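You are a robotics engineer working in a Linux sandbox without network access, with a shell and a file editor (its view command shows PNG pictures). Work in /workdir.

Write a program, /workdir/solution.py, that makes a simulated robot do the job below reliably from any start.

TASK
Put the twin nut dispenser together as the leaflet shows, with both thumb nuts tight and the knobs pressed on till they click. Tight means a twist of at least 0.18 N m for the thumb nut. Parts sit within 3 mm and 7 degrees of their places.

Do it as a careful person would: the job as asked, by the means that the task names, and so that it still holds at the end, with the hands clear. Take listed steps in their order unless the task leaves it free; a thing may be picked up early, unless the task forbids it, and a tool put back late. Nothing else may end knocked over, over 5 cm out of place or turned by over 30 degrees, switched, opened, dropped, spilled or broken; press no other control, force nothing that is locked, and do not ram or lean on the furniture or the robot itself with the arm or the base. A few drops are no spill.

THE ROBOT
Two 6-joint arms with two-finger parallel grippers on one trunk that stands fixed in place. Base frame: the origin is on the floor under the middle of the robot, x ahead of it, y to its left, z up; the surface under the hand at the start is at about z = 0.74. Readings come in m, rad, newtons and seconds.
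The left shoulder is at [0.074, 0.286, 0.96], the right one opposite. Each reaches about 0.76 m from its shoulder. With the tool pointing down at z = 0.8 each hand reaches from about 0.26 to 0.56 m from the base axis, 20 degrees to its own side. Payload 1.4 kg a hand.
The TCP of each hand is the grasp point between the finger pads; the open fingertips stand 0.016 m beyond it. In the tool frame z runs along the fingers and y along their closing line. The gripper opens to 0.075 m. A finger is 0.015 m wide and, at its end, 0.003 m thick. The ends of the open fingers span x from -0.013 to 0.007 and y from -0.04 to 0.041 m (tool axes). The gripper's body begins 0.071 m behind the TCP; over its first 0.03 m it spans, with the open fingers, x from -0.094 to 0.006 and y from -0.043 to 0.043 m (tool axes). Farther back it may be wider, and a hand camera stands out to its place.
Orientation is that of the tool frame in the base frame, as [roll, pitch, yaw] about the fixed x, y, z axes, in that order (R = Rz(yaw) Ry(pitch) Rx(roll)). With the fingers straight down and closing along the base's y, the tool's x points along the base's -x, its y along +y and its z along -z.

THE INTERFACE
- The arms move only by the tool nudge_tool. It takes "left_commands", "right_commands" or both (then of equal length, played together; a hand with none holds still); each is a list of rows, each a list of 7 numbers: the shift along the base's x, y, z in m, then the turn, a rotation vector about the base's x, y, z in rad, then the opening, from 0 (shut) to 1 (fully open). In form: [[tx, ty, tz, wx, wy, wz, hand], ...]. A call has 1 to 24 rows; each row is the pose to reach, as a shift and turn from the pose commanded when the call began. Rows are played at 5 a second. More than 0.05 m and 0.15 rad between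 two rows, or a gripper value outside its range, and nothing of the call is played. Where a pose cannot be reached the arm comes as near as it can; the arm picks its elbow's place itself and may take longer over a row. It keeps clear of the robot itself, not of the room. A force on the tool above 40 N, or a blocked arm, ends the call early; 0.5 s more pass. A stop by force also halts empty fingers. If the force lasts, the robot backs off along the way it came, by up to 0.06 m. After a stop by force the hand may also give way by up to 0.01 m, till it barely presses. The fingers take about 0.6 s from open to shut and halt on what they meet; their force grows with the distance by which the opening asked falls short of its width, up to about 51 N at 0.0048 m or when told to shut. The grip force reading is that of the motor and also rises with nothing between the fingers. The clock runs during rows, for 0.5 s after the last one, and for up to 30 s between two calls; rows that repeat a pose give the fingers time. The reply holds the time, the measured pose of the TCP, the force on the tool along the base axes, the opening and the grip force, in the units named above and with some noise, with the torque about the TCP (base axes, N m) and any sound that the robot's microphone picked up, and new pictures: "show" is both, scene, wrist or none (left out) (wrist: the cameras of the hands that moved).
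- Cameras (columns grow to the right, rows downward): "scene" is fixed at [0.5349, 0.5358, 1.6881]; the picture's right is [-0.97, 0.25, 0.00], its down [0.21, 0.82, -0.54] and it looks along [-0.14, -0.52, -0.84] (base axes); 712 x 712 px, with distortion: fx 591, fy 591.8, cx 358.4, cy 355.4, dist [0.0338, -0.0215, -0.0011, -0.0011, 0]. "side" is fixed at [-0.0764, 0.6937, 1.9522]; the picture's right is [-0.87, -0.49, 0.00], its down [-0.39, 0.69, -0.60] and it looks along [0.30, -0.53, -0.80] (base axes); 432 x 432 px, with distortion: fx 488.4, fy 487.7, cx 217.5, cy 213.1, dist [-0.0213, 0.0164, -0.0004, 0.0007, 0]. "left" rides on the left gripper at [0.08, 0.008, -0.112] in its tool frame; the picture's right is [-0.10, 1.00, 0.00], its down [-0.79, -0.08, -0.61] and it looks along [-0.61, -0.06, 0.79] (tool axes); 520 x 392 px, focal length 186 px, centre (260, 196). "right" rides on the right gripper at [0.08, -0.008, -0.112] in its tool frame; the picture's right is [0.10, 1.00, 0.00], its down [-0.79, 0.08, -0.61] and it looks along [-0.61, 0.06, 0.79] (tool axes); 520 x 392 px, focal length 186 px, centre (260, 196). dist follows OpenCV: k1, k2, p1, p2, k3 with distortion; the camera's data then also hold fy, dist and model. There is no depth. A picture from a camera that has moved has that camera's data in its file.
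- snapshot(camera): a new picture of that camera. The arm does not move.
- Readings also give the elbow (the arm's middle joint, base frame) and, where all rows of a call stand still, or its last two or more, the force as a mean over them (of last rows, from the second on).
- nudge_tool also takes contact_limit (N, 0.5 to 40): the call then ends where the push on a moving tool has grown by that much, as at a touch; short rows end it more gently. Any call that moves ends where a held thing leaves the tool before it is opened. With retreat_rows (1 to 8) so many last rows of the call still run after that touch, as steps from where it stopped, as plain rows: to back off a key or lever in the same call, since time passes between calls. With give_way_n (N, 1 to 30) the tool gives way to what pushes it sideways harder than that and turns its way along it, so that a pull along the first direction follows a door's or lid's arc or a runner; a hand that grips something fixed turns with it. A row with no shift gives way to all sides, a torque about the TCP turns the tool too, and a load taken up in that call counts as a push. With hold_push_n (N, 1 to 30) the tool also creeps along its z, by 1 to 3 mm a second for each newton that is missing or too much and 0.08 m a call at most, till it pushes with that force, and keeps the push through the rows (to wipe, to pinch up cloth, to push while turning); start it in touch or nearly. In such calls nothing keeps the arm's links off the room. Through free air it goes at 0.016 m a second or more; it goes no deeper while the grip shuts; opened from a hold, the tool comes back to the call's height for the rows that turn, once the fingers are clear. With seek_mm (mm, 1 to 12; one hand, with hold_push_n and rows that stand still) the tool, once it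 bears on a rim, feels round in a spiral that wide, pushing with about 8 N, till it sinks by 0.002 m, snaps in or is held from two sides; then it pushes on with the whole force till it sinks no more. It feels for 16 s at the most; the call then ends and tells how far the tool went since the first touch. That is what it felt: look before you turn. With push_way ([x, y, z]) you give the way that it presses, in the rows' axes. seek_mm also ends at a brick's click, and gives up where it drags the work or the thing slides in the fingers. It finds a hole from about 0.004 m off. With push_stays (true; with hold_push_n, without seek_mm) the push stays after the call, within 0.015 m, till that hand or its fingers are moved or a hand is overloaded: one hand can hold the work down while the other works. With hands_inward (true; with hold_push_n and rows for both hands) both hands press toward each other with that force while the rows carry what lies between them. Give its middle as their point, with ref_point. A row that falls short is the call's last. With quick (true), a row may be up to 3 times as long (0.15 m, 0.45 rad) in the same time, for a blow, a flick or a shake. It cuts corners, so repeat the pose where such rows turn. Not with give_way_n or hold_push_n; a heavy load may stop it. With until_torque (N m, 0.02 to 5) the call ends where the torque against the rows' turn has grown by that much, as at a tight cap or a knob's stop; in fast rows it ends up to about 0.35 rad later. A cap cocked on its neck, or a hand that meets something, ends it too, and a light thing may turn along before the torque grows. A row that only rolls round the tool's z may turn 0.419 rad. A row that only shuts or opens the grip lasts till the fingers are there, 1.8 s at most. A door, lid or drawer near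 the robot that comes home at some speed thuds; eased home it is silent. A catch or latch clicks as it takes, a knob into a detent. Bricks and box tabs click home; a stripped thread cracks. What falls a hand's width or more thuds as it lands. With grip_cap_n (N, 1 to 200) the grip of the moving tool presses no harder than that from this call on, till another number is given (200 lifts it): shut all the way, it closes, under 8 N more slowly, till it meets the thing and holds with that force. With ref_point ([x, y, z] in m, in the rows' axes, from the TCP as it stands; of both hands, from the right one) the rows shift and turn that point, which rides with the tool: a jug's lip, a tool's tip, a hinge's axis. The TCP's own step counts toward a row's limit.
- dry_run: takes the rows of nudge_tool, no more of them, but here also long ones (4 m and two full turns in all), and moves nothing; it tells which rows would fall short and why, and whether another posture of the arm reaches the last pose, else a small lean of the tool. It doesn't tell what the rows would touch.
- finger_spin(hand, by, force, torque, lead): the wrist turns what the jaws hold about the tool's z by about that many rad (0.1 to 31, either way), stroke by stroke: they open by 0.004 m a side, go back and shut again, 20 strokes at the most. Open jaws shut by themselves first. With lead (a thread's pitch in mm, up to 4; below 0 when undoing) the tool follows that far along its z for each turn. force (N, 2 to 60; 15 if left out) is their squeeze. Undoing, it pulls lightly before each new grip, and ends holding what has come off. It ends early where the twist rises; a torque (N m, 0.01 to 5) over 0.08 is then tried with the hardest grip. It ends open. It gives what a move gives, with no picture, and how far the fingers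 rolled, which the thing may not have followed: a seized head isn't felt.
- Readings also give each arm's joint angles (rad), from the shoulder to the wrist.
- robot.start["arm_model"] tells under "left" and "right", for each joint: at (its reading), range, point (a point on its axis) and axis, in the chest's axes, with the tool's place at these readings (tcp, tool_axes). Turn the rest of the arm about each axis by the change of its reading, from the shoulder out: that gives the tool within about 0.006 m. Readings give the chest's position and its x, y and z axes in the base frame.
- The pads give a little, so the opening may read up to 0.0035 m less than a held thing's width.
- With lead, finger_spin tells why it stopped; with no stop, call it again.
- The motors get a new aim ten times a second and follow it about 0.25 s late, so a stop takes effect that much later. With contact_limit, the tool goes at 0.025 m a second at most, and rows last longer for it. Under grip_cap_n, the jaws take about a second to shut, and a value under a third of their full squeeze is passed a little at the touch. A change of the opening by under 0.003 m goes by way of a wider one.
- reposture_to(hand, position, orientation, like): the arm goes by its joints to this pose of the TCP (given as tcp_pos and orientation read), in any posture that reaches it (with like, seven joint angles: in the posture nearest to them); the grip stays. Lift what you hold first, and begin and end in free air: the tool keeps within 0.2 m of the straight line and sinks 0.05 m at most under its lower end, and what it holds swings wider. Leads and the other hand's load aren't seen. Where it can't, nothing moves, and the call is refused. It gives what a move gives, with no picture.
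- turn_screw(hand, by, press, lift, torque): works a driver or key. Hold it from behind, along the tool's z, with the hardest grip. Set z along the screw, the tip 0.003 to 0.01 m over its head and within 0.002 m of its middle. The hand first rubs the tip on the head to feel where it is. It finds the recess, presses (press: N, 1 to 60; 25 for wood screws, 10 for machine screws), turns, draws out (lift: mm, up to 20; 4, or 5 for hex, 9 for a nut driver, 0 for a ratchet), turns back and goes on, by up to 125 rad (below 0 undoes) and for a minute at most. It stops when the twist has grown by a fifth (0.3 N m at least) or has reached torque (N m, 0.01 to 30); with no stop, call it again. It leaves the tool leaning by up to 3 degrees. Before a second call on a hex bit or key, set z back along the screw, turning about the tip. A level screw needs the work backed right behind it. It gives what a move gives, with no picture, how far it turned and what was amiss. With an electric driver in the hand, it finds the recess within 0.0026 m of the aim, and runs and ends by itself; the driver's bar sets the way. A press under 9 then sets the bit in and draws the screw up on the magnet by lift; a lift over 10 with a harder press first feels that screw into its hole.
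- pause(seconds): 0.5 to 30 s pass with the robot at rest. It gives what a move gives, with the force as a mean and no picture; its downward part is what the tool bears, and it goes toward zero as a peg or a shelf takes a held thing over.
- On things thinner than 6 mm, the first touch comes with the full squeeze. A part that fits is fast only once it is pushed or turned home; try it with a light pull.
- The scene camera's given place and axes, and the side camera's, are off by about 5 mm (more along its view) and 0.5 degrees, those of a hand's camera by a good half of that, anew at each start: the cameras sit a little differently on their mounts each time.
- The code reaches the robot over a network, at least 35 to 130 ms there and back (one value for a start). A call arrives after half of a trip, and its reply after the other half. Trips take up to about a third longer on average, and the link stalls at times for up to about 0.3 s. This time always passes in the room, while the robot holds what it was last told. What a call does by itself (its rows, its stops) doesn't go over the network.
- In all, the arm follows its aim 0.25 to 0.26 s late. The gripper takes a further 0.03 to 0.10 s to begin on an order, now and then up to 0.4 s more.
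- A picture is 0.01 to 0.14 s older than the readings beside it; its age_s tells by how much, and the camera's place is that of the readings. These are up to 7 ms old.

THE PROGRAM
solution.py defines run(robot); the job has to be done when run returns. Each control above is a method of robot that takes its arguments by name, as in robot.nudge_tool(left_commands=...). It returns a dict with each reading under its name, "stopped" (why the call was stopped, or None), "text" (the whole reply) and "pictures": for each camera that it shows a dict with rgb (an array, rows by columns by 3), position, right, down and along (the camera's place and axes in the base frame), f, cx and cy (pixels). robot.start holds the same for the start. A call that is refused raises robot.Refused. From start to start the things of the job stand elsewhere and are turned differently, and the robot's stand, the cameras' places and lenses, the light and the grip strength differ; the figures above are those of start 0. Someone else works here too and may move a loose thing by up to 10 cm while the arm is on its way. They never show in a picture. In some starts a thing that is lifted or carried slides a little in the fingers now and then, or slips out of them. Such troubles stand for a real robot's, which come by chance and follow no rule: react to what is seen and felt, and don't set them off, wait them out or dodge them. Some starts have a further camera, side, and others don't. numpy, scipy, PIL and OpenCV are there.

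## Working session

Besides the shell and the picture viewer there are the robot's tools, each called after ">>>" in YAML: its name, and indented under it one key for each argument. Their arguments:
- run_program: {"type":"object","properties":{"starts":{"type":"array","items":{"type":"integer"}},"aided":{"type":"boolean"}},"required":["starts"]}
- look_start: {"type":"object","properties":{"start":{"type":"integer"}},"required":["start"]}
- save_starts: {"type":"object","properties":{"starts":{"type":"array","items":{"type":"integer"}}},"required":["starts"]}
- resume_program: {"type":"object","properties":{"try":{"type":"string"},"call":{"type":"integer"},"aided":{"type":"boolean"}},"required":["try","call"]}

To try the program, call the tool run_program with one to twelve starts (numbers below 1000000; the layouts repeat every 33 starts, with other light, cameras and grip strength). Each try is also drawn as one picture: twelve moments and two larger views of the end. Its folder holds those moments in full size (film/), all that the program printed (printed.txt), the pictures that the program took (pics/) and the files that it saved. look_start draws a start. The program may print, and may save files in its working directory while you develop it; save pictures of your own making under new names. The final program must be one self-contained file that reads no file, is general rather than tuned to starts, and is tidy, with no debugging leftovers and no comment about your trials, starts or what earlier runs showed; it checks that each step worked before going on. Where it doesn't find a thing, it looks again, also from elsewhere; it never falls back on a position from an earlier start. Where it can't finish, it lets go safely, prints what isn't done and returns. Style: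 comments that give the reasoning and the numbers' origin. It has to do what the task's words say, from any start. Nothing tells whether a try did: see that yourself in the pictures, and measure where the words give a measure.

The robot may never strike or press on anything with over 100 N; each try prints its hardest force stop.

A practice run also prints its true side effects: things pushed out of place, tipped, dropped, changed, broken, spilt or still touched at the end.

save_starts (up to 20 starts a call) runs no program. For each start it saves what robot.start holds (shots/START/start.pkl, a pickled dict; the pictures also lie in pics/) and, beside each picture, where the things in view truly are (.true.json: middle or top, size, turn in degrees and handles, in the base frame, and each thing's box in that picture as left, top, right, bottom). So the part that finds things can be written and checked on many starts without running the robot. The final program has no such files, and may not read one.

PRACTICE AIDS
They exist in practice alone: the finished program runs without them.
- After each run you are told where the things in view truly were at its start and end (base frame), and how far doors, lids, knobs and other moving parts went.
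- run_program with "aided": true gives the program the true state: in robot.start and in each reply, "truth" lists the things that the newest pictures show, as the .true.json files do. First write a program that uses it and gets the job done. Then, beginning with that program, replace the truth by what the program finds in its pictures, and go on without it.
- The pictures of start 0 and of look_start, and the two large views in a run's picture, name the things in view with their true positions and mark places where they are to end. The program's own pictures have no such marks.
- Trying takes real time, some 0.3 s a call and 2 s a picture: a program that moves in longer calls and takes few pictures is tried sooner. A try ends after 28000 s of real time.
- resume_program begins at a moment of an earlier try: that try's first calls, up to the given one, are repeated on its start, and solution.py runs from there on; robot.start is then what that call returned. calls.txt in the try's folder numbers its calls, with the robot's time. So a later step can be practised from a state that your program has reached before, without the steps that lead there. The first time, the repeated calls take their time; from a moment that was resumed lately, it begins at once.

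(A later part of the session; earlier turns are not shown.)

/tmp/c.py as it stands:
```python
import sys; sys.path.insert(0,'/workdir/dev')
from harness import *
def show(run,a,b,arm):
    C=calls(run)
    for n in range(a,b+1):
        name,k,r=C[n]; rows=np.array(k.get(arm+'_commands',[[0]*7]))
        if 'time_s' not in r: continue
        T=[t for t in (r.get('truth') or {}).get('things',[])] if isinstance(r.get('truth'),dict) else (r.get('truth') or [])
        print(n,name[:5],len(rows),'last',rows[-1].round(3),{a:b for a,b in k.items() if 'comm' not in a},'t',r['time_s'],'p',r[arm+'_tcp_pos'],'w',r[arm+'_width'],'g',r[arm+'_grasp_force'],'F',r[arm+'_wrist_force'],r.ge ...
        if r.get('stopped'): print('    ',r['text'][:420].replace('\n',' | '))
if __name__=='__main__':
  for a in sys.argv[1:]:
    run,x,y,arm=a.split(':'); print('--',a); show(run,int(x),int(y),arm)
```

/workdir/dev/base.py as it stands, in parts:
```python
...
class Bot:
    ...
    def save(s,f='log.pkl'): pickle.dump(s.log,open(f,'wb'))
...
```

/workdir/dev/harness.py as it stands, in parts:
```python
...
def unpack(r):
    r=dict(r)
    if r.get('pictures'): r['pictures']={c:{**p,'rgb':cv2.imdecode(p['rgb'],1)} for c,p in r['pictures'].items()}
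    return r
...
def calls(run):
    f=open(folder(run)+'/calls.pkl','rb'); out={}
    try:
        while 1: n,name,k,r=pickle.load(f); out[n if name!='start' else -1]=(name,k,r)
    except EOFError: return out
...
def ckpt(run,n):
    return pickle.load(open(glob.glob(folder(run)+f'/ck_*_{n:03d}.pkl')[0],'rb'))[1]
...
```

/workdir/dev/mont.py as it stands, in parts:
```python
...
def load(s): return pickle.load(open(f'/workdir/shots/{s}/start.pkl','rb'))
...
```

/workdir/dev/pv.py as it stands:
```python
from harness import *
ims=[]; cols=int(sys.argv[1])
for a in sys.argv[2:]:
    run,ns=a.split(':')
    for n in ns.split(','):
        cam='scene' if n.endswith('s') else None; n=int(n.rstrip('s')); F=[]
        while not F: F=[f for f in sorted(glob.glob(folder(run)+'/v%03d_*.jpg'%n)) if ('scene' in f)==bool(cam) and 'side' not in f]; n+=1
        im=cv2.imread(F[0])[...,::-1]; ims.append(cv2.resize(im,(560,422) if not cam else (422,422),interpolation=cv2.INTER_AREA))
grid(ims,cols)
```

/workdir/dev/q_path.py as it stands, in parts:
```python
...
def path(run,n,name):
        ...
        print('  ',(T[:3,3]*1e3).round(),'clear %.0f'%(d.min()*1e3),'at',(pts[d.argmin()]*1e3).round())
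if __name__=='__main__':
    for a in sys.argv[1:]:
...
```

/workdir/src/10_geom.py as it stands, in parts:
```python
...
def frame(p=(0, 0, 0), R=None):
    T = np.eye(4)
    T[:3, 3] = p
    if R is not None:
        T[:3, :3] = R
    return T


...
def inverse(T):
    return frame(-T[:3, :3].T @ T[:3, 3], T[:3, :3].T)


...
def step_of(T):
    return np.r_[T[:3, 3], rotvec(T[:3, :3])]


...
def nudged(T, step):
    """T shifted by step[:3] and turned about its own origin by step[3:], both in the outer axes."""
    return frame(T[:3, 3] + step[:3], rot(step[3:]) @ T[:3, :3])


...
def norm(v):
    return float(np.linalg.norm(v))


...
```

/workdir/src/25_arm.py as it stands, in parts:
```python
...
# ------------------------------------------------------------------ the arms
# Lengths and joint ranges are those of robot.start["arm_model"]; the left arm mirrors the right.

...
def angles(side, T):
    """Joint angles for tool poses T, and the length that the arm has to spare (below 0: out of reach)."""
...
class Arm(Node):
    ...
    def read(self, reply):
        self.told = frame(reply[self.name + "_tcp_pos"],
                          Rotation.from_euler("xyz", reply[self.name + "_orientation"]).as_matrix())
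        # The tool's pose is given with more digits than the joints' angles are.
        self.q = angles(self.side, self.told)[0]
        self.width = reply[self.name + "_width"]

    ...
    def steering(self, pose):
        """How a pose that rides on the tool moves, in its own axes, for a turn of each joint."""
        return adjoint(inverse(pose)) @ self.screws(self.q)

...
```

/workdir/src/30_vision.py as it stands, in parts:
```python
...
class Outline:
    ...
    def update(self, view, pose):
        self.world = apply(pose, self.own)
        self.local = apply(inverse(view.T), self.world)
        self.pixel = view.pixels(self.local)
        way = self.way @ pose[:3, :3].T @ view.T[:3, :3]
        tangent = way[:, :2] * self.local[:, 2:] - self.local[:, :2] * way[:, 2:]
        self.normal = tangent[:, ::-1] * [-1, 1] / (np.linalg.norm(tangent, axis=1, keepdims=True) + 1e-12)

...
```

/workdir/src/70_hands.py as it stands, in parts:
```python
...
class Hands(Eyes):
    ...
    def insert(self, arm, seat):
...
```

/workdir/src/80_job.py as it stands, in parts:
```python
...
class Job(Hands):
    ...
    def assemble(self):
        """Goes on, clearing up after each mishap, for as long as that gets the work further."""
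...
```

```bash
cd /workdir && python3 dev/pv.py 2 033_148:461,464,465,538 && python3 - <<'E'
import sys; sys.path.insert(0,'/workdir/dev')
from harness import *
C=calls('033_143')
for n in list(range(545,556))+[654,655]:
    r=C[n][2]
    for a in 'left','right':
        if a+'_commands' in C[n][1]: print(n,a,r[a+'_joint angles'],np.array(C[n][1][a+'_commands'][-1]).round(4),r[a+'_tcp_pos'])
print(LIMITS.T)
E
python3 /tmp/c.py 033_148:461:464:right | cut -c1-220; grep -n "pick knob" runs/033_start143/log.txt
```

```text
545 left [0.747, 0.524, 0.0, 2.515, -1.086, 1.593, -1.97] [ 0.     0.     0.    -0.001 -0.     0.002  0.   ] [0.4312, 0.0161, 0.8774]
546 left [0.745, 0.524, 0.0, 2.515, -1.086, 1.593, -1.97] [ 0.     0.    -0.    -0.     0.     0.002  0.   ] [0.4316, 0.0166, 0.8775]
548 left [0.747, 0.524, 0.0, 2.515, -1.086, 1.593, -1.97] [-0.001 -0.002 -0.    -0.003  0.004 -0.014  0.   ] [0.4314, 0.0163, 0.8774]
549 left [0.745, 0.524, 0.0, 2.515, -1.086, 1.593, -1.981] [ 0.001  0.001  0.001  0.024 -0.018  0.003  0.   ] [0.4318, 0.0163, 0.8781]
550 left [0.744, 0.524, 0.0, 2.515, -1.086, 1.585, -1.972] [-0.001 -0.001 -0.001 -0.036  0.029 -0.001  0.   ] [0.4321, 0.0165, 0.8778]
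551 left [0.74, 0.524, 0.0, 2.515, -1.086, 1.581, -1.969] [ 0.001  0.     0.001  0.01  -0.008 -0.007  0.   ] [0.4325, 0.0167, 0.8778]
552 left [0.737, 0.524, 0.0, 2.515, -1.086, 1.574, -1.969] [ 0.    -0.    -0.    -0.002  0.003 -0.001  0.   ] [0.433, 0.0171, 0.8778]
553 left [0.735, 0.524, 0.0, 2.515, -1.086, 1.573, -1.969] [ 0.001  0.     0.    -0.003  0.    -0.004  0.   ] [0.4333, 0.0176, 0.8776]
554 left [0.693, 0.579, 0.0, 2.519, -1.173, 1.518, -1.97] [ 0.009  0.013 -0.013 -0.028 -0.008  0.009  0.   ] [0.4407, 0.0254, 0.8706]
555 left [0.696, 0.574, 0.0, 2.515, -1.182, 1.517, -1.979] [ 0.002 -0.013  0.019 -0.015 -0.044 -0.029  0.   ] [0.4411, 0.0222, 0.8769]
654 right [0.89, 0.681, 0.0, 2.354, -1.138, 1.883, -1.972] [ 0.001 -0.004 -0.001  0.02   0.01  -0.029  0.   ] [0.4355, 0.0211, 0.8738]
655 right [0.829, 0.681, 0.0, 2.356, -1.148, 1.751, -1.972] [ 0.014 -0.001  0.004  0.047  0.006  0.079  0.   ] [0.4457, 0.0188, 0.8716]
[[-2.583 -1.536  0.035 -1.536  0.035 -2.059]
 [ 3.019  2.059  3.054  1.536  3.107  2.059]]
-- 033_148:461:464:right
461 nudge 12 last [ 0.115  0.07  -0.253 -0.055 -0.379  0.904  0.736] {'show': 'wrist'} t 1000.1 p [0.343, -0.3496, 0.8039] w 0.0547 g 0.0 F [-0.5, -0.5, 2.5] None
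462 nudge 5 last [-0.001 -0.002 -0.035 -0.019  0.001 -0.003  0.736] {'show': 'none'} t 1002.1 p [0.3449, -0.3485, 0.7704] w 0.0547 g 0.0 F [-0.2, -0.9, 2.7] None
463 nudge 1 last [0. 0. 0. 0. 0. 0. 0.] {'show': 'none', 'grip_cap_n': np.float64(25.0)} t 1003.9 p [0.3464, -0.3483, 0.7706] w 0.0354 g 21.8 F [0.3, -1.0, 3.6] None
464 nudge 6 last [ 0.012 -0.004  0.051  0.004 -0.048 -0.007  0.   ] {'show': 'wrist'} t 1005.7 p [0.3475, -0.3493, 0.8076] w 0.0354 g 21.9 F [-0.5, -0.3, -3.1] None
218:  pick knob right tilt 24 w 28.5 at [0.338 -0.205 0.749] trust 0.98
238:  pick knob left tilt 42 w 28.5 at [0.542 0.379 0.749] trust 0.98
349:  pick knob right tilt 42 w 28.5 at [0.363 -0.007 0.749] trust 0.84
```

View /workdir/v/a.png

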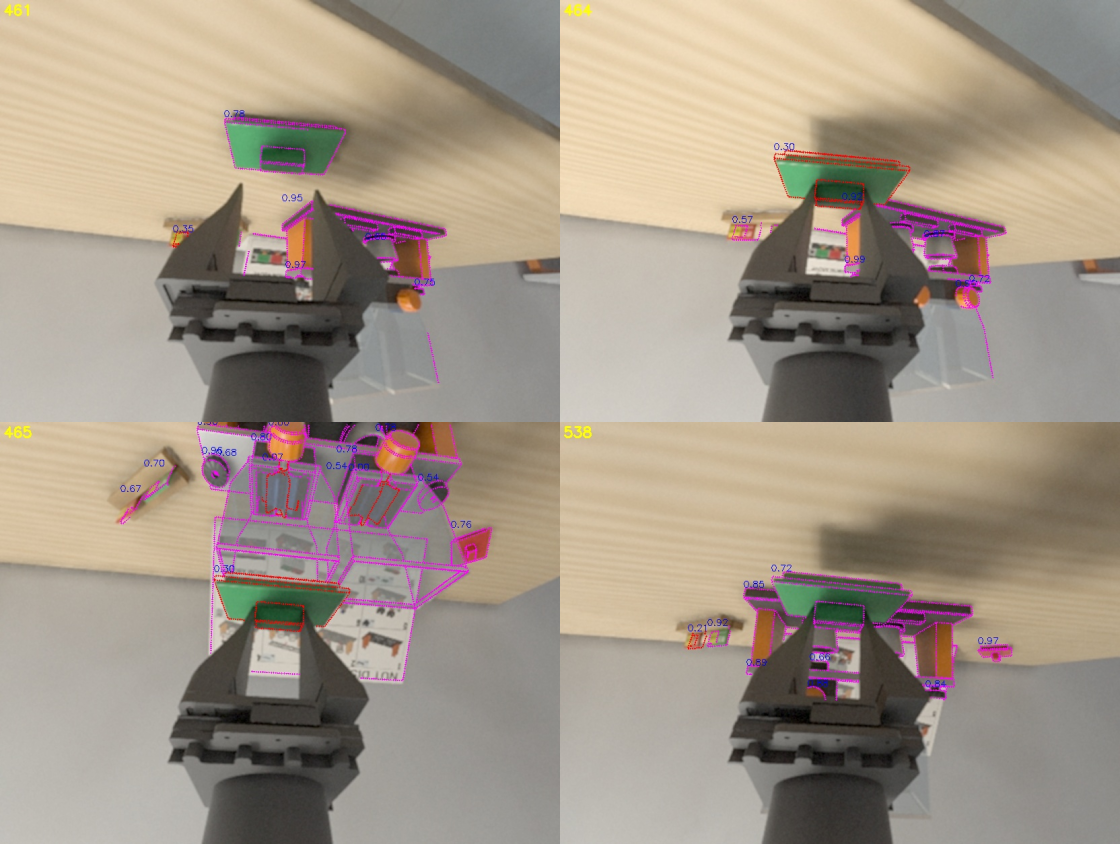

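```bash
cd /workdir && cat > dev/replay.py <<'E'
"""Re-runs the program on the recorded replies of a try, from one of its checkpoints."""
import ex
from ex import *
class End(BaseException): pass
class Replay:
    class Refused(Exception): pass
    def __init__(s,run,n,last):
        s.C=calls(run); s.n=n; s.nl=n; s.end=last; s.start=unpack(s.C[-1][2]); s.last=s.C[n][2]; s.t=0; s.truth=next((s.C[k][2]['truth'] for k in range(n,0,-1) if k in s.C and s.C[k][2].get('truth')),{})
    def __getattr__(s,name):
        def g(**k):
            if s.n>=s.end: raise End
            s.n+=1; nm,kk,r=s.C[s.n]
            if nm!=name or set(kk)-{'grip_cap_n'}!=set(k)-{'grip_cap_n'}: print('diverged at',s.n,name,list(k),nm,list(kk)); raise End
            if r.get('truth'): s.truth=r['truth']
            if 'time_s' in r: s.last=r; s.nl=s.n
            return unpack(r)
        return g
def replay(run,n,last,cls=X):
    os.makedirs('/tmp/rp',exist_ok=True); os.chdir('/tmp/rp'); open('log.txt','w')
    r=Replay(run,n,last); j=cls(r); j.troubles=[]
    if n: vars(j).update(ckpt(run,n)); j.resumed=True; j.reply=r.last; j.pictures={}
    try: j.assemble()
    except End: pass
    return j
if __name__=='__main__':
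    replay(sys.argv[1],int(sys.argv[2]),int(sys.argv[3])); print(open('log.txt').read())
E
grep -n "^== knob" runs/033_start143/log.txt; cat > /tmp/k.py <<'E'
import sys; sys.path.insert(0,'/workdir/dev')
from replay import *
class Y(X):
    def steer(s,arm,goal,held,slack,stroke=None,gap=0.,tries=4):
        if stroke is not None and s.robot.n>540:
            pose=arm.pose()@held; J=arm.steering(pose); print(s.robot.n,'stroke',stroke,'J@stroke',J@stroke,'miss',step_of(inverse(goal)@pose)*U,'slack',slack*U,'band',arm.band,'sag',arm.sag); print(J)
        return super().steer(arm,goal,held,slack,stroke,gap,tries)
j=replay('033_143',int(sys.argv[1]),555,Y); print(open('log.txt').read()[-1500:])
E
```

```text
216:== knob call 398 t 816.5 cpu 75
237:== knob call 425 t 861.6 cpu 81
348:== knob call 638 t 1159.5 cpu 99
```

```bash
cd /workdir && python3 /tmp/k.py 425; sed -n 237,262p runs/033_start143/log.txt | cut -c1-150
```

```text
547 stroke [ 3.37  -6.439  0.    12.405  4.434  0.   ] J@stroke [-0.15   0.199  0.913  0.858 -3.052 -5.448] miss [ 4.083  1.494  5.873  1.391 -1.471  2.332] slack [ 0.8    0.8    1.8    2.005  2.005 17.189] band [0.013 0.018 0.012 0.022 0.01  0.014] sag [ 0.02   0.045  0.016 -0.06   0.051  0.001]
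[[-0.187  0.432  0.398  0.241  0.061  0.056]
 [ 0.339  0.171 -0.027  0.069 -0.157 -0.005]
 [ 0.284  0.06   0.231  0.059 -0.087 -0.   ]
 [ 0.864  0.351  0.351  0.351 -0.935 -0.058]
 [ 0.503 -0.646 -0.646 -0.646 -0.201 -0.726]
 [-0.032 -0.678 -0.678 -0.678 -0.292  0.685]]

    517 steer 6 from 3.9 [3.7 2.3 16.6 0.9 0.1 0.5]
    518 RUB from [11.7 6.1 10.5 0.9 -2.3 -1.9] rounds 1 True [6.8 3.2 7.0 -0.1 -1.5 -1.5]
    519 enter True [6.8 3.2 7.0 -0.1 -1.5 -1.5]
    520 RUB from [6.7 4.8 2.3 1.4 -1.1 -0.4] rounds 1 True [6.7 2.7 -1.6 0.3 -1.4 -0.7]
    522 push [8.6 -0.3 -3.6 0.1 -1.6 -0.6] [0.0, -1.0, -1.3]
    523 push [8.6 2.3 -1.9 0.4 -1.6 -0.8] [0.5, -0.2, -0.3]
    524 push [27.8 -0.3 -6.1 2.2 -5.1 -2.4] [-2.3, 0.6, -2.2]
    525 push [20.3 -0.2 -3.3 -3.2 -3.4 -2.2] [0.3, 0.0, 1.6]
    526 push [22.5 -4.1 -6.0 -0.7 -2.3 -0.4] [-0.9, -1.1, -0.6]
    527 push [22.4 1.0 -4.8 -0.7 -6.5 -2.4] [-0.8, 1.3, -3.3]
    528 push [29.1 -2.0 -5.8 -0.4 -4.7 -3.1] [-1.2, -0.5, 2.9]
    528 press False [29.1 -2.0 -5.8 -0.4 -4.7 -3.1] [-1.2, -0.5, 2.9]
    529 look knob 0.76 wheel 0.65 off [40.2 -3.3 26.0 2.8 -5.8 -5.6] e-t [0.1 0.2 1.8] tilt 83
    532 steer 2 from 9.0 [4.8 2.4 18.7 0.7 -1.2 0.0]
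    533 look knob 0.97 wheel 0.64 off [3.6 2.5 19.1 0.8 -0.9 0.5] e-t [0.1 1.2 1.5] tilt 89
    539 steer 6 from 5.4 [4.2 2.2 18.6 0.8 -1.6 1.3]
    540 look knob 0.91 wheel 0.60 off [3.9 1.9 19.0 1.0 -1.5 1.8] e-t [-0.2 1.3 1.4] tilt 88
    546 steer 6 from 5.5 [4.1 1.6 18.4 1.1 -1.5 2.0]
    547 look knob 0.93 wheel 0.63 off [4.1 1.5 18.6 1.4 -1.5 2.3] e-t [-0.4 0.8 1.4] tilt 88
    553 steer 6 from 5.4 [4.6 0.8 17.0 1.9 -1.6 2.9]
    554 RUB from [14.5 -1.6 9.5 2.1 -1.0 4.6] rounds 1 True [7.0 -2.1 8.8 2.0 0.2 5.1]
    555 enter True [7.0 -2.1 8.8 2.0 0.2 5.1]

== knob call 425 t 861.6 cpu 81
  pick knob left tilt 42 w 28.5 at [0.542 0.379 0.749] trust 0.98
    428 look knob 1.00  e-t(abs) [5.0 -1.3 0.1]
    430 steer 1 from 4.1 [0.8 0.2 -0.4 1.0 -0.2 -0.2]
    432 look knob 0.87  e-t [-2.4 -2.5 1.6] tilt 1
    width 28.8 in hand [2.3 0.2 -1.7 -0.8 2.3 0.5]
    434 look knob 0.93 wheel 0.90 off [3.0 -0.3 26.6 0.7 -2.0 -1.0] e-t [-0.0 0.5 1.7] tilt 87
    437 steer 2 from 8.0 [18.4 4.1 18.1 2.8 -3.2 -5.9]
    438 look knob 0.87 wheel 0.78 off [19.5 4.2 18.4 2.4 -3.6 -6.0] e-t [0.2 -0.1 1.2] tilt 85
    444 steer 6 from 19.5 [10.2 3.4 15.6 -0.4 -1.7 -11.0]
    445 look knob 0.84 wheel 0.76 off [10.7 3.1 15.5 -0.7 -1.9 -11.2] e-t [-0.4 0.7 2.2] tilt 87
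    451 steer 6 from 10.7 [8.0 2.1 16.0 1.2 -4.1 -15.7]
    452 look knob 0.78 wheel 0.73 off [7.0 3.4 17.1 1.1 -4.0 -15.5] e-t [-0.6 0.0 1.7] tilt 84
    458 steer 6 from 6.3 [8.5 -0.5 14.9 -0.5 -7.3 -20.9]
    459 enter True [4.5 1.8 9.1 -0.4 -8.1 -21.9]
    462 push [8.4 2.4 -3.0 0.7 -2.0 -1.2] [0.4, -0.2, 2.9]
    463 push [9.0 1.6 -3.6 0.6 -2.1 -1.3] [0.7, -0.4, 1.8]
    464 push [10.1 -0.6 -4.9 3.4 -2.0 -0.6] [-0.6, -2.8, -3.3]
    465 push [15.1 1.2 -3.4 -2.2 -2.8 -1.9] [-0.2, 0.3, 2.2]
    466 push [15.0 -0.8 -4.9 0.8 0.1 -1.4] [0.8, -2.2, 2.5]
    467 push [10.8 0.8 -5.2 0.3 -4.9 -1.1] [-0.6, 1.2, -3.2]
    468 push [25.9 -4.2 -6.3 -0.3 -5.1 -2.3] [-0.4, -1.0, 1.7]
    468 press False [25.9 -4.2 -6.3 -0.3 -5.1 -2.3] [-0.4, -1.0, 1.7]
    469 look knob 0.91 wheel 0.67 off [26.7 -7.4 21.3 -0.5 -6.0 -2.5] e-t [0.1 -0.2 2.0] tilt 84
    472 steer 2 from 6.3 [8.2 -0.2 14.6 0.2 -0.2 -4.2]
    473 look knob 0.96 wheel 0.84 off [7.1 1.0 15.8 0.6 -0.6 -3.0] e-t [-0.3 0.9 2.0] tilt 89
```

```bash
cd /workdir && cat > /tmp/q.py <<'E'
import sys; sys.path.insert(0,'/workdir/dev')
from harness import *
Q=[]
for d in sorted(glob.glob('/workdir/runs/033_*'))+sorted(glob.glob('/workdir/runs/027_*')):
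    run=d.split('/')[-1].replace('start',''); C=calls(run)
    for n,(name,k,r) in C.items():
        for a in 'left','right':
            if a+'_commands' in k: Q.append([int(run[4:]),n,a=='right',*np.delete(r[a+'_joint angles'],2)])
Q=np.array(Q); np.save('/tmp/Q.npy',Q)
print(Q[:,3:].min(0),Q[:,3:].max(0))
print(np.histogram(abs(Q[:,8]),np.arange(1.8,2.08,.01)))
print(C[-1][2]['arm_model']['left'])
E
python3 /tmp/q.py; python3 - <<'E'
import sys; sys.path.insert(0,'/workdir/dev')
from harness import *
C=calls('033_143')
for n in list(range(432,470)):
    r=C[n][2]
    if 'left_commands' in C[n][1]: print(n,r['left_joint angles'],np.array(C[n][1]['left_commands'][-1]).round(3),r['left_wrist_force'],r['left_moment'])
print(C[437][2]['text'])
E
```

```text
[-1.164 -0.436  0.293 -1.466  0.426 -2.051] [1.377 1.478 2.941 1.534 2.747 1.936]
(array([62, 59, 64, 41, 81, 25, 24, 30, 21, 35, 18, 41, 40, 26, 29, 21, 41, 60, 38, 26, 24, 21, 24,  5, 33,  5,  0,  0]), array([1.8 , 1.81, 1.82, 1.83, 1.84, 1.85, 1.86, 1.87, 1.88, 1.89, 1.9 , 1.91, 1.92, 1.93, 1.94, 1.95, 1.96, 1.97, 1.98, 1.99, 2.  , 2.01, 2.02, 2.03, 2.04, 2.05, 2.06,
       2.07, 2.08]))
{'at': [0.88663, 0.51679, 0.0, 1.19852, 1.41686, 1.56015, 0.87127], 'range': [[-2.58309, 3.01942], [-1.53589, 2.05949], [0.0, 0.0], [0.03491, 3.05433], [-1.53589, 1.53589], [0.03491, 3.10669], [-2.05949, 2.05949]], 'point': [[0.06, 0.3, -0.0409], [0.0726, 0.2845, 0.0], [0.0726, 0.2845, 0.0], [0.155, 0.1834, 0.2295], [0.3137, -0.0112, 0.2536], [0.3391, -0.0423, 0.18], [0.3141, -0.0122, 0.1444]], 'axis': [[0.0, 0.0, -1.0], [0.775, 0.632, 0.0], [0.0, 0.0, 0.0], [0.775, 0.632, 0.0], [0.775, 0.632, 0.0], [0.6319, -0.775, 0.0095], [0.0022, 0.0141, 0.9999]], 'slides': [False, False, False, False, False, False, False], 'tcp': [0.2698, -0.0134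, 0.0135], 'tool_axes': [[-0.9999, 0.0155, 0.002], [0.0155, 0.9998, -0.0141], [-0.0022, -0.0141, -0.9999]]}
432 [-0.157, 0.574, 0.0, 2.044, -0.295, 1.623, 0.103] [ 0.007  0.003  0.048  0.008 -0.024  0.005  0.   ] [0.2, -0.6, -2.9] [0.0, -0.04, 0.0]
433 [0.471, 0.016, 0.0, 2.585, -0.705, 1.496, -1.351] [-0.088 -0.254  0.154  1.251 -0.608 -1.357  0.   ] [2.6, -2.3, -0.7] [0.05, 0.07, 0.03]
434 [0.73, 0.553, 0.0, 2.58, -1.246, 1.504, -1.894] [-0.031 -0.111 -0.09   0.387 -0.301 -0.367  0.   ] [-0.7, 1.8, 2.5] [0.04, 0.04, -0.02]
435 [0.682, 0.567, 0.0, 2.541, -1.229, 1.452, -1.916] [ 0.013  0.004 -0.008  0.032  0.003 -0.034  0.   ] [-1.9, 1.2, 1.3] [-0.05, -0.05, 0.06]
436 [0.689, 0.564, 0.0, 2.539, -1.159, 1.459, -1.937] [-0.004 -0.002 -0.     0.053  0.015  0.005  0.   ] [0.1, 1.3, -2.9] [-0.08, 0.0, 0.02]
437 [0.696, 0.555, 0.0, 2.534, -1.117, 1.47, -1.957] [ 0.    -0.002  0.004  0.007 -0.022 -0.002  0.   ] [0.1, -0.3, -1.4] [-0.03, 0.06, 0.02]
439 [0.688, 0.553, 0.0, 2.527, -1.091, 1.436, -1.979] [ 0.002 -0.002  0.002  0.    -0.001 -0.042  0.   ] [-0.7, -0.4, -2.4] [0.03, 0.06, 0.06]
440 [0.707, 0.543, 0.0, 2.522, -1.075, 1.497, -1.981] [-0.    -0.001  0.001  0.017 -0.015  0.054  0.   ] [0.3, 0.2, -1.5] [0.03, 0.03, -0.02]
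441 [0.698, 0.538, 0.0, 2.519, -1.063, 1.48, -1.998] [ 0.003 -0.     0.002  0.01  -0.002 -0.033  0.   ] [0.2, 0.5, -2.5] [0.05, 0.05, 0.08]
442 [0.724, 0.531, 0.0, 2.517, -1.049, 1.546, -2.009] [-0.002 -0.001  0.002  0.037 -0.026  0.047  0.   ] [0.2, 0.8, -2.4] [-0.02, 0.08, -0.05]
443 [0.719, 0.527, 0.0, 2.513, -1.051, 1.532, -2.019] [ 0.002 -0.     0.001 -0.005  0.005 -0.027  0.   ] [-0.4, -0.3, -1.6] [-0.02, 0.07, 0.03]
444 [0.735, 0.527, 0.0, 2.508, -1.049, 1.573, -2.019] [-0.002 -0.     0.002  0.008 -0.012  0.041  0.   ] [-0.2, 0.7, -2.3] [0.02, 0.03, -0.03]
446 [0.728, 0.527, 0.0, 2.505, -1.051, 1.559, -2.028] [ 0.003 -0.001  0.002  0.003 -0.009 -0.025  0.   ] [-0.8, 0.0, -1.7] [0.0, 0.07, 0.01]
447 [0.756, 0.518, 0.0, 2.503, -1.045, 1.62, -2.039] [-0.002 -0.001  0.002  0.026 -0.023  0.04   0.   ] [0.7, 0.2, -1.4] [0.0, 0.06, -0.04]
448 [0.75, 0.518, 0.0, 2.498, -1.045, 1.621, -2.025] [ 0.003  0.003  0.001 -0.03   0.022  0.013  0.   ] [-0.9, 0.5, -2.7] [0.03, -0.05, -0.03]
449 [0.744, 0.445, 0.0, 2.492, -0.923, 1.611, -2.04] [-0.002 -0.001  0.004  0.067  0.028 -0.031  0.   ] [-1.2, -0.8, -2.2] [-0.06, -0.02, 0.06]
450 [0.74, 0.447, 0.0, 2.48, -0.853, 1.602, -2.046] [-0.002  0.004 -0.018  0.044  0.05  -0.     0.   ] [-0.9, 0.3, -1.6] [-0.08, -0.03, 0.06]
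451 [0.737, 0.447, 0.0, 2.471, -0.845, 1.581, -2.046] [ 0.002 -0.004  0.002 -0.015 -0.001 -0.017  0.   ] [-1.0, 0.3, -2.0] [0.0, 0.0, 0.06]
453 [0.733, 0.447, 0.0, 2.466, -0.843, 1.592, -2.047] [ 0.006  0.005  0.003  0.009 -0.014  0.037  0.   ] [-1.7, 0.0, -1.3] [-0.01, 0.04, -0.01]
454 [0.731, 0.447, 0.0, 2.457, -0.827, 1.592, -2.046] [-0.    -0.    -0.004  0.01   0.02  -0.008  0.   ] [-1.5, 1.1, -0.4] [-0.02, 0.01, 0.02]
455 [0.756, 0.447, 0.0, 2.447, -0.805, 1.651, -2.046] [-0.004 -0.005  0.002  0.028 -0.018  0.025  0.   ] [-0.5, 0.4, -1.6] [-0.06, 0.02, -0.01]
456 [0.77, 0.445, 0.0, 2.436, -0.787, 1.682, -2.046] [-0.    -0.001 -0.     0.019 -0.005  0.017  0.   ] [-0.3, 1.5, -2.1] [-0.1, -0.01, -0.03]
457 [0.764, 0.447, 0.0, 2.424, -0.773, 1.688, -2.047] [ 0.005  0.005 -0.001  0.008  0.004  0.019  0.   ] [-1.5, 1.7, -0.1] [-0.06, 0.01, 0.0]
458 [0.763, 0.407, 0.0, 2.41, -0.653, 1.674, -2.047] [-0.004 -0.003  0.005  0.015  0.048 -0.035  0.   ] [-0.8, 0.3, -2.2] [-0.04, -0.01, 0.05]
459 [0.764, 0.407, 0.0, 2.365, -0.59, 1.681, -2.046] [ 0.012  0.002 -0.002  0.034  0.005  0.053  0.   ] [-6.4, 0.9, 2.2] [0.0, -0.08, 0.0]
460 [0.66, 0.562, 0.0, 2.466, -1.086, 1.445, -1.957] [ 0.001  0.008 -0.013 -0.319 -0.045 -0.092  0.   ] [-0.8, -1.6, 0.8] [0.11, -0.01, 0.02]
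461 [0.646, 0.606, 0.0, 2.478, -1.196, 1.407, -1.932] [ 0.001  0.001  0.001 -0.061 -0.018 -0.013  0.   ] [-0.7, -0.7, 1.8] [0.08, 0.01, 0.03]
462 [0.658, 0.611, 0.0, 2.477, -1.201, 1.424, -1.922] [-0.003 -0.002 -0.003  0.013  0.005  0.018  0.   ] [0.4, -0.2, 2.9] [0.06, 0.03, -0.03]
463 [0.656, 0.611, 0.0, 2.478, -1.201, 1.426, -1.922] [ 0.001  0.002 -0.003  0.018 -0.001 -0.001  0.   ] [0.7, -0.4, 1.8] [0.02, 0.09, -0.03]
464 [0.616, 0.597, 0.0, 2.478, -1.176, 1.339, -1.934] [ 0.01   0.006  0.021 -0.025 -0.013 -0.036  0.   ] [-0.6, -2.8, -3.3] [0.0, 0.01, 0.04]
465 [0.679, 0.639, 0.0, 2.477, -1.23, 1.497, -1.909] [-0.011 -0.004 -0.023  0.011  0.005  0.101  0.   ] [-0.2, 0.3, 2.2] [0.05, 0.01, -0.04]
466 [0.632, 0.656, 0.0, 2.487, -1.276, 1.391, -1.957] [ 0.006  0.007  0.     0.012 -0.033 -0.074  0.   ] [0.8, -2.2, 2.5] [0.02, 0.08, 0.01]
467 [0.661, 0.581, 0.0, 2.464, -1.129, 1.445, -1.887] [ 0.005 -0.015  0.026 -0.043  0.057  0.047  0.   ] [-0.6, 1.2, -3.2] [0.0, -0.07, -0.04]
468 [0.639, 0.616, 0.0, 2.477, -1.162, 1.44, -1.908] [-0.006  0.014 -0.032  0.056  0.008 -0.018  0.   ] [-0.4, -1.0, 1.7] [-0.01, 0.06, 0.05]
469 [0.688, 0.559, 0.0, 2.576, -1.189, 1.484, -1.887] [-0.029 -0.002  0.015 -0.027  0.011  0.002  0.   ] [1.9, -1.3, -2.5] [0.04, -0.02, -0.03]
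time_s: 893.2
left_tcp_pos: [0.43, 0.0214, 0.8633]
left_orientation: [1.991, -0.316, 0.627]
left_wrist_force: [0.1, -0.3, -1.4]
left_moment: [-0.03, 0.06, 0.02]
left_width: 0.0288
left_grasp_force: 32.5
left_joint angles: [0.696, 0.555, 0.0, 2.534, -1.117, 1.47, -1.957]
left_elbow: [0.182, 0.1982, 1.1841]
right_tcp_pos: [0.2238, -0.4227, 1.054]
right_orientation: [-3.114, 0.214, 2.511]
right_wrist_force: [-1.4, 1.8, -2.1]
right_moment: [-0.05, 0.0, 0.0]
right_width: 0.04
right_grasp_force: 0.1
right_joint angles: [-0.62, -0.237, 0.0, 1.719, 1.447, 1.602, 0.01]
right_elbow: [0.026, -0.276, 1.2169]
left joints allow a turn about the tool's z of: [0.0, -4.014]
chest position: [-0.0001, -0.0001, 0.9602]
chest axes: [[1.0, 0.0, 0.0], [0.0, 1.0, 0.0], [0.0, 0.0, 1.0]]
stops so far: 1, the hardest at 40 N
```

```bash
cd /workdir && cat > /tmp/q2.py <<'E'
import sys; sys.path.insert(0,'/workdir/dev')
from harness import *
out=[]
for d in sorted(glob.glob('/workdir/runs/033_*'))+sorted(glob.glob('/workdir/runs/027_*')):
    run=d.split('/')[-1].replace('start',''); C=calls(run)
    P=lambda r,a:frame(r[a+'_tcp_pos'],Rotation.from_euler('xyz',r[a+'_orientation']).as_matrix())
    cmd={a:P(C[-1][2],a) for a in('left','right')}
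    for n,(name,k,r) in C.items():
        for a,s in ('left',-1),('right',1):
            if a+'_commands' in k:
                cmd[a]=nudged(cmd[a],np.array(k[a+'_commands'][-1][:6]))
                if r['stopped']: cmd[a]=P(r,a); continue
                q=angles(s,P(r,a))[0]; c=angles(s,cmd[a])[0]
                out.append([int(run[4:]),n,s,*q,*(c-q),len(k[a+'_commands']),bool(k.get('quick')),norm(r[a+'_wrist_force'])])
np.save('/tmp/Q2.npy',np.array(out))
E
python3 /tmp/q2.py; python3 - <<'E'
import numpy as np
np.set_printoptions(precision=3,suppress=True,linewidth=170)
Q=np.load('/tmp/Q2.npy')
m=(Q[:,0]==143)&(Q[:,1]>=432)&(Q[:,1]<=446); print(Q[m][:,1:15])
ok=(Q[:,16]==0)
for lo,hi in (-1.6,-1.2),(-1.2,-1),(-1,-.8),(-.8,-.4),(-.4,2):
  for a,b in (-2.1,-1.85),(-1.85,-1.4),(-1.4,-.7),(-.7,.7),(.7,1.4),(1.4,1.85),(1.85,2.1):
    m=ok&(Q[:,6]>lo)&(Q[:,6]<=hi)&(Q[:,8]>a)&(Q[:,8]<=b)
    if m.sum()>3: print((lo,hi),(a,b),m.sum(),len(set(Q[m,0])),np.percentile(abs(Q[m,9:15]),80,axis=0))
E
```

```text
[[432.     -1.     -0.157   0.575   2.042  -0.293   1.623   0.103  -0.001   0.026  -0.04    0.031   0.011  -0.019]
 [433.     -1.      0.472   0.016   2.584  -0.705   1.496  -1.349   0.033   0.052   0.046  -0.142   0.061  -0.044]
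 [434.     -1.      0.73    0.553   2.58   -1.247   1.505  -1.893   0.021   0.138  -0.022  -0.163   0.063  -0.003]
 [435.     -1.      0.681   0.568   2.541  -1.229   1.451  -1.917   0.014   0.143  -0.017  -0.141   0.037  -0.026]
 [436.     -1.      0.689   0.563   2.539  -1.158   1.458  -1.937   0.025   0.102  -0.011  -0.123   0.062  -0.028]
 [437.     -1.      0.697   0.554   2.535  -1.118   1.471  -1.957   0.022   0.104  -0.008  -0.166   0.059  -0.026]
 [439.     -1.      0.687   0.553   2.528  -1.091   1.436  -1.981   0.011   0.097  -0.005  -0.179   0.034  -0.023]
 [440.     -1.      0.707   0.542   2.523  -1.073   1.497  -1.98    0.025   0.106  -0.007  -0.189   0.064  -0.017]
 [441.     -1.      0.698   0.537   2.518  -1.061   1.479  -1.998   0.013   0.101  -0.007  -0.18    0.034  -0.025]
 [442.     -1.      0.725   0.53    2.516  -1.048   1.546  -2.008   0.023   0.102  -0.009  -0.179   0.061  -0.03 ]
 [443.     -1.      0.719   0.528   2.514  -1.053   1.53   -2.019   0.01    0.096  -0.008  -0.164   0.031  -0.027]
 [444.     -1.      0.735   0.528   2.509  -1.051   1.573  -2.018   0.023   0.095  -0.005  -0.166   0.059  -0.018]
 [446.     -1.      0.729   0.527   2.505  -1.049   1.559  -2.028   0.012   0.096  -0.006  -0.167   0.036  -0.029]]
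(-1.6, -1.2) (-2.1, -1.85) 148 6 [0.017 0.05  0.02  0.063 0.033 0.026]
(-1.6, -1.2) (-1.85, -1.4) 90 9 [0.011 0.025 0.02  0.026 0.018 0.014]
(-1.6, -1.2) (-1.4, -0.7) 59 2 [0.017 0.026 0.022 0.026 0.013 0.011]
(-1.6, -1.2) (-0.7, 0.7) 76 3 [0.019 0.044 0.032 0.064 0.033 0.071]
(-1.2, -1) (-2.1, -1.85) 185 4 [0.018 0.12  0.016 0.167 0.053 0.028]
(-1.2, -1) (-1.85, -1.4) 402 11 [0.02  0.026 0.024 0.021 0.017 0.012]
(-1.2, -1) (-1.4, -0.7) 27 2 [0.032 0.026 0.028 0.03  0.01  0.007]
(-1.2, -1) (-0.7, 0.7) 21 3 [0.004 0.049 0.029 0.037 0.012 0.011]
(-1, -0.8) (-2.1, -1.85) 103 3 [0.02  0.098 0.023 0.154 0.053 0.025]
(-1, -0.8) (-1.85, -1.4) 81 6 [0.023 0.027 0.025 0.029 0.028 0.013]
(-1, -0.8) (-0.7, 0.7) 27 5 [0.006 0.033 0.015 0.04  0.014 0.025]
(-0.8, -0.4) (-2.1, -1.85) 37 2 [0.011 0.034 0.02  0.05  0.04  0.024]
(-0.8, -0.4) (-1.85, -1.4) 279 4 [0.027 0.03  0.024 0.014 0.021 0.012]
(-0.8, -0.4) (-0.7, 0.7) 148 14 [0.008 0.028 0.015 0.03  0.015 0.014]
(-0.4, 2) (-2.1, -1.85) 39 4 [0.024 0.023 0.032 0.045 0.026 0.01 ]
(-0.4, 2) (-1.85, -1.4) 465 15 [0.011 0.029 0.027 0.021 0.019 0.023]
(-0.4, 2) (-1.4, -0.7) 480 15 [0.006 0.029 0.049 0.043 0.022 0.026]
(-0.4, 2) (-0.7, 0.7) 5371 22 [0.007 0.029 0.02  0.027 0.015 0.019]
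(-0.4, 2) (0.7, 1.4) 546 18 [0.006 0.029 0.024 0.022 0.017 0.019]
(-0.4, 2) (1.4, 1.85) 304 14 [0.01  0.029 0.026 0.03  0.019 0.027]
(-0.4, 2) (1.85, 2.1) 43 4 [0.005 0.022 0.014 0.016 0.014 0.012]
```

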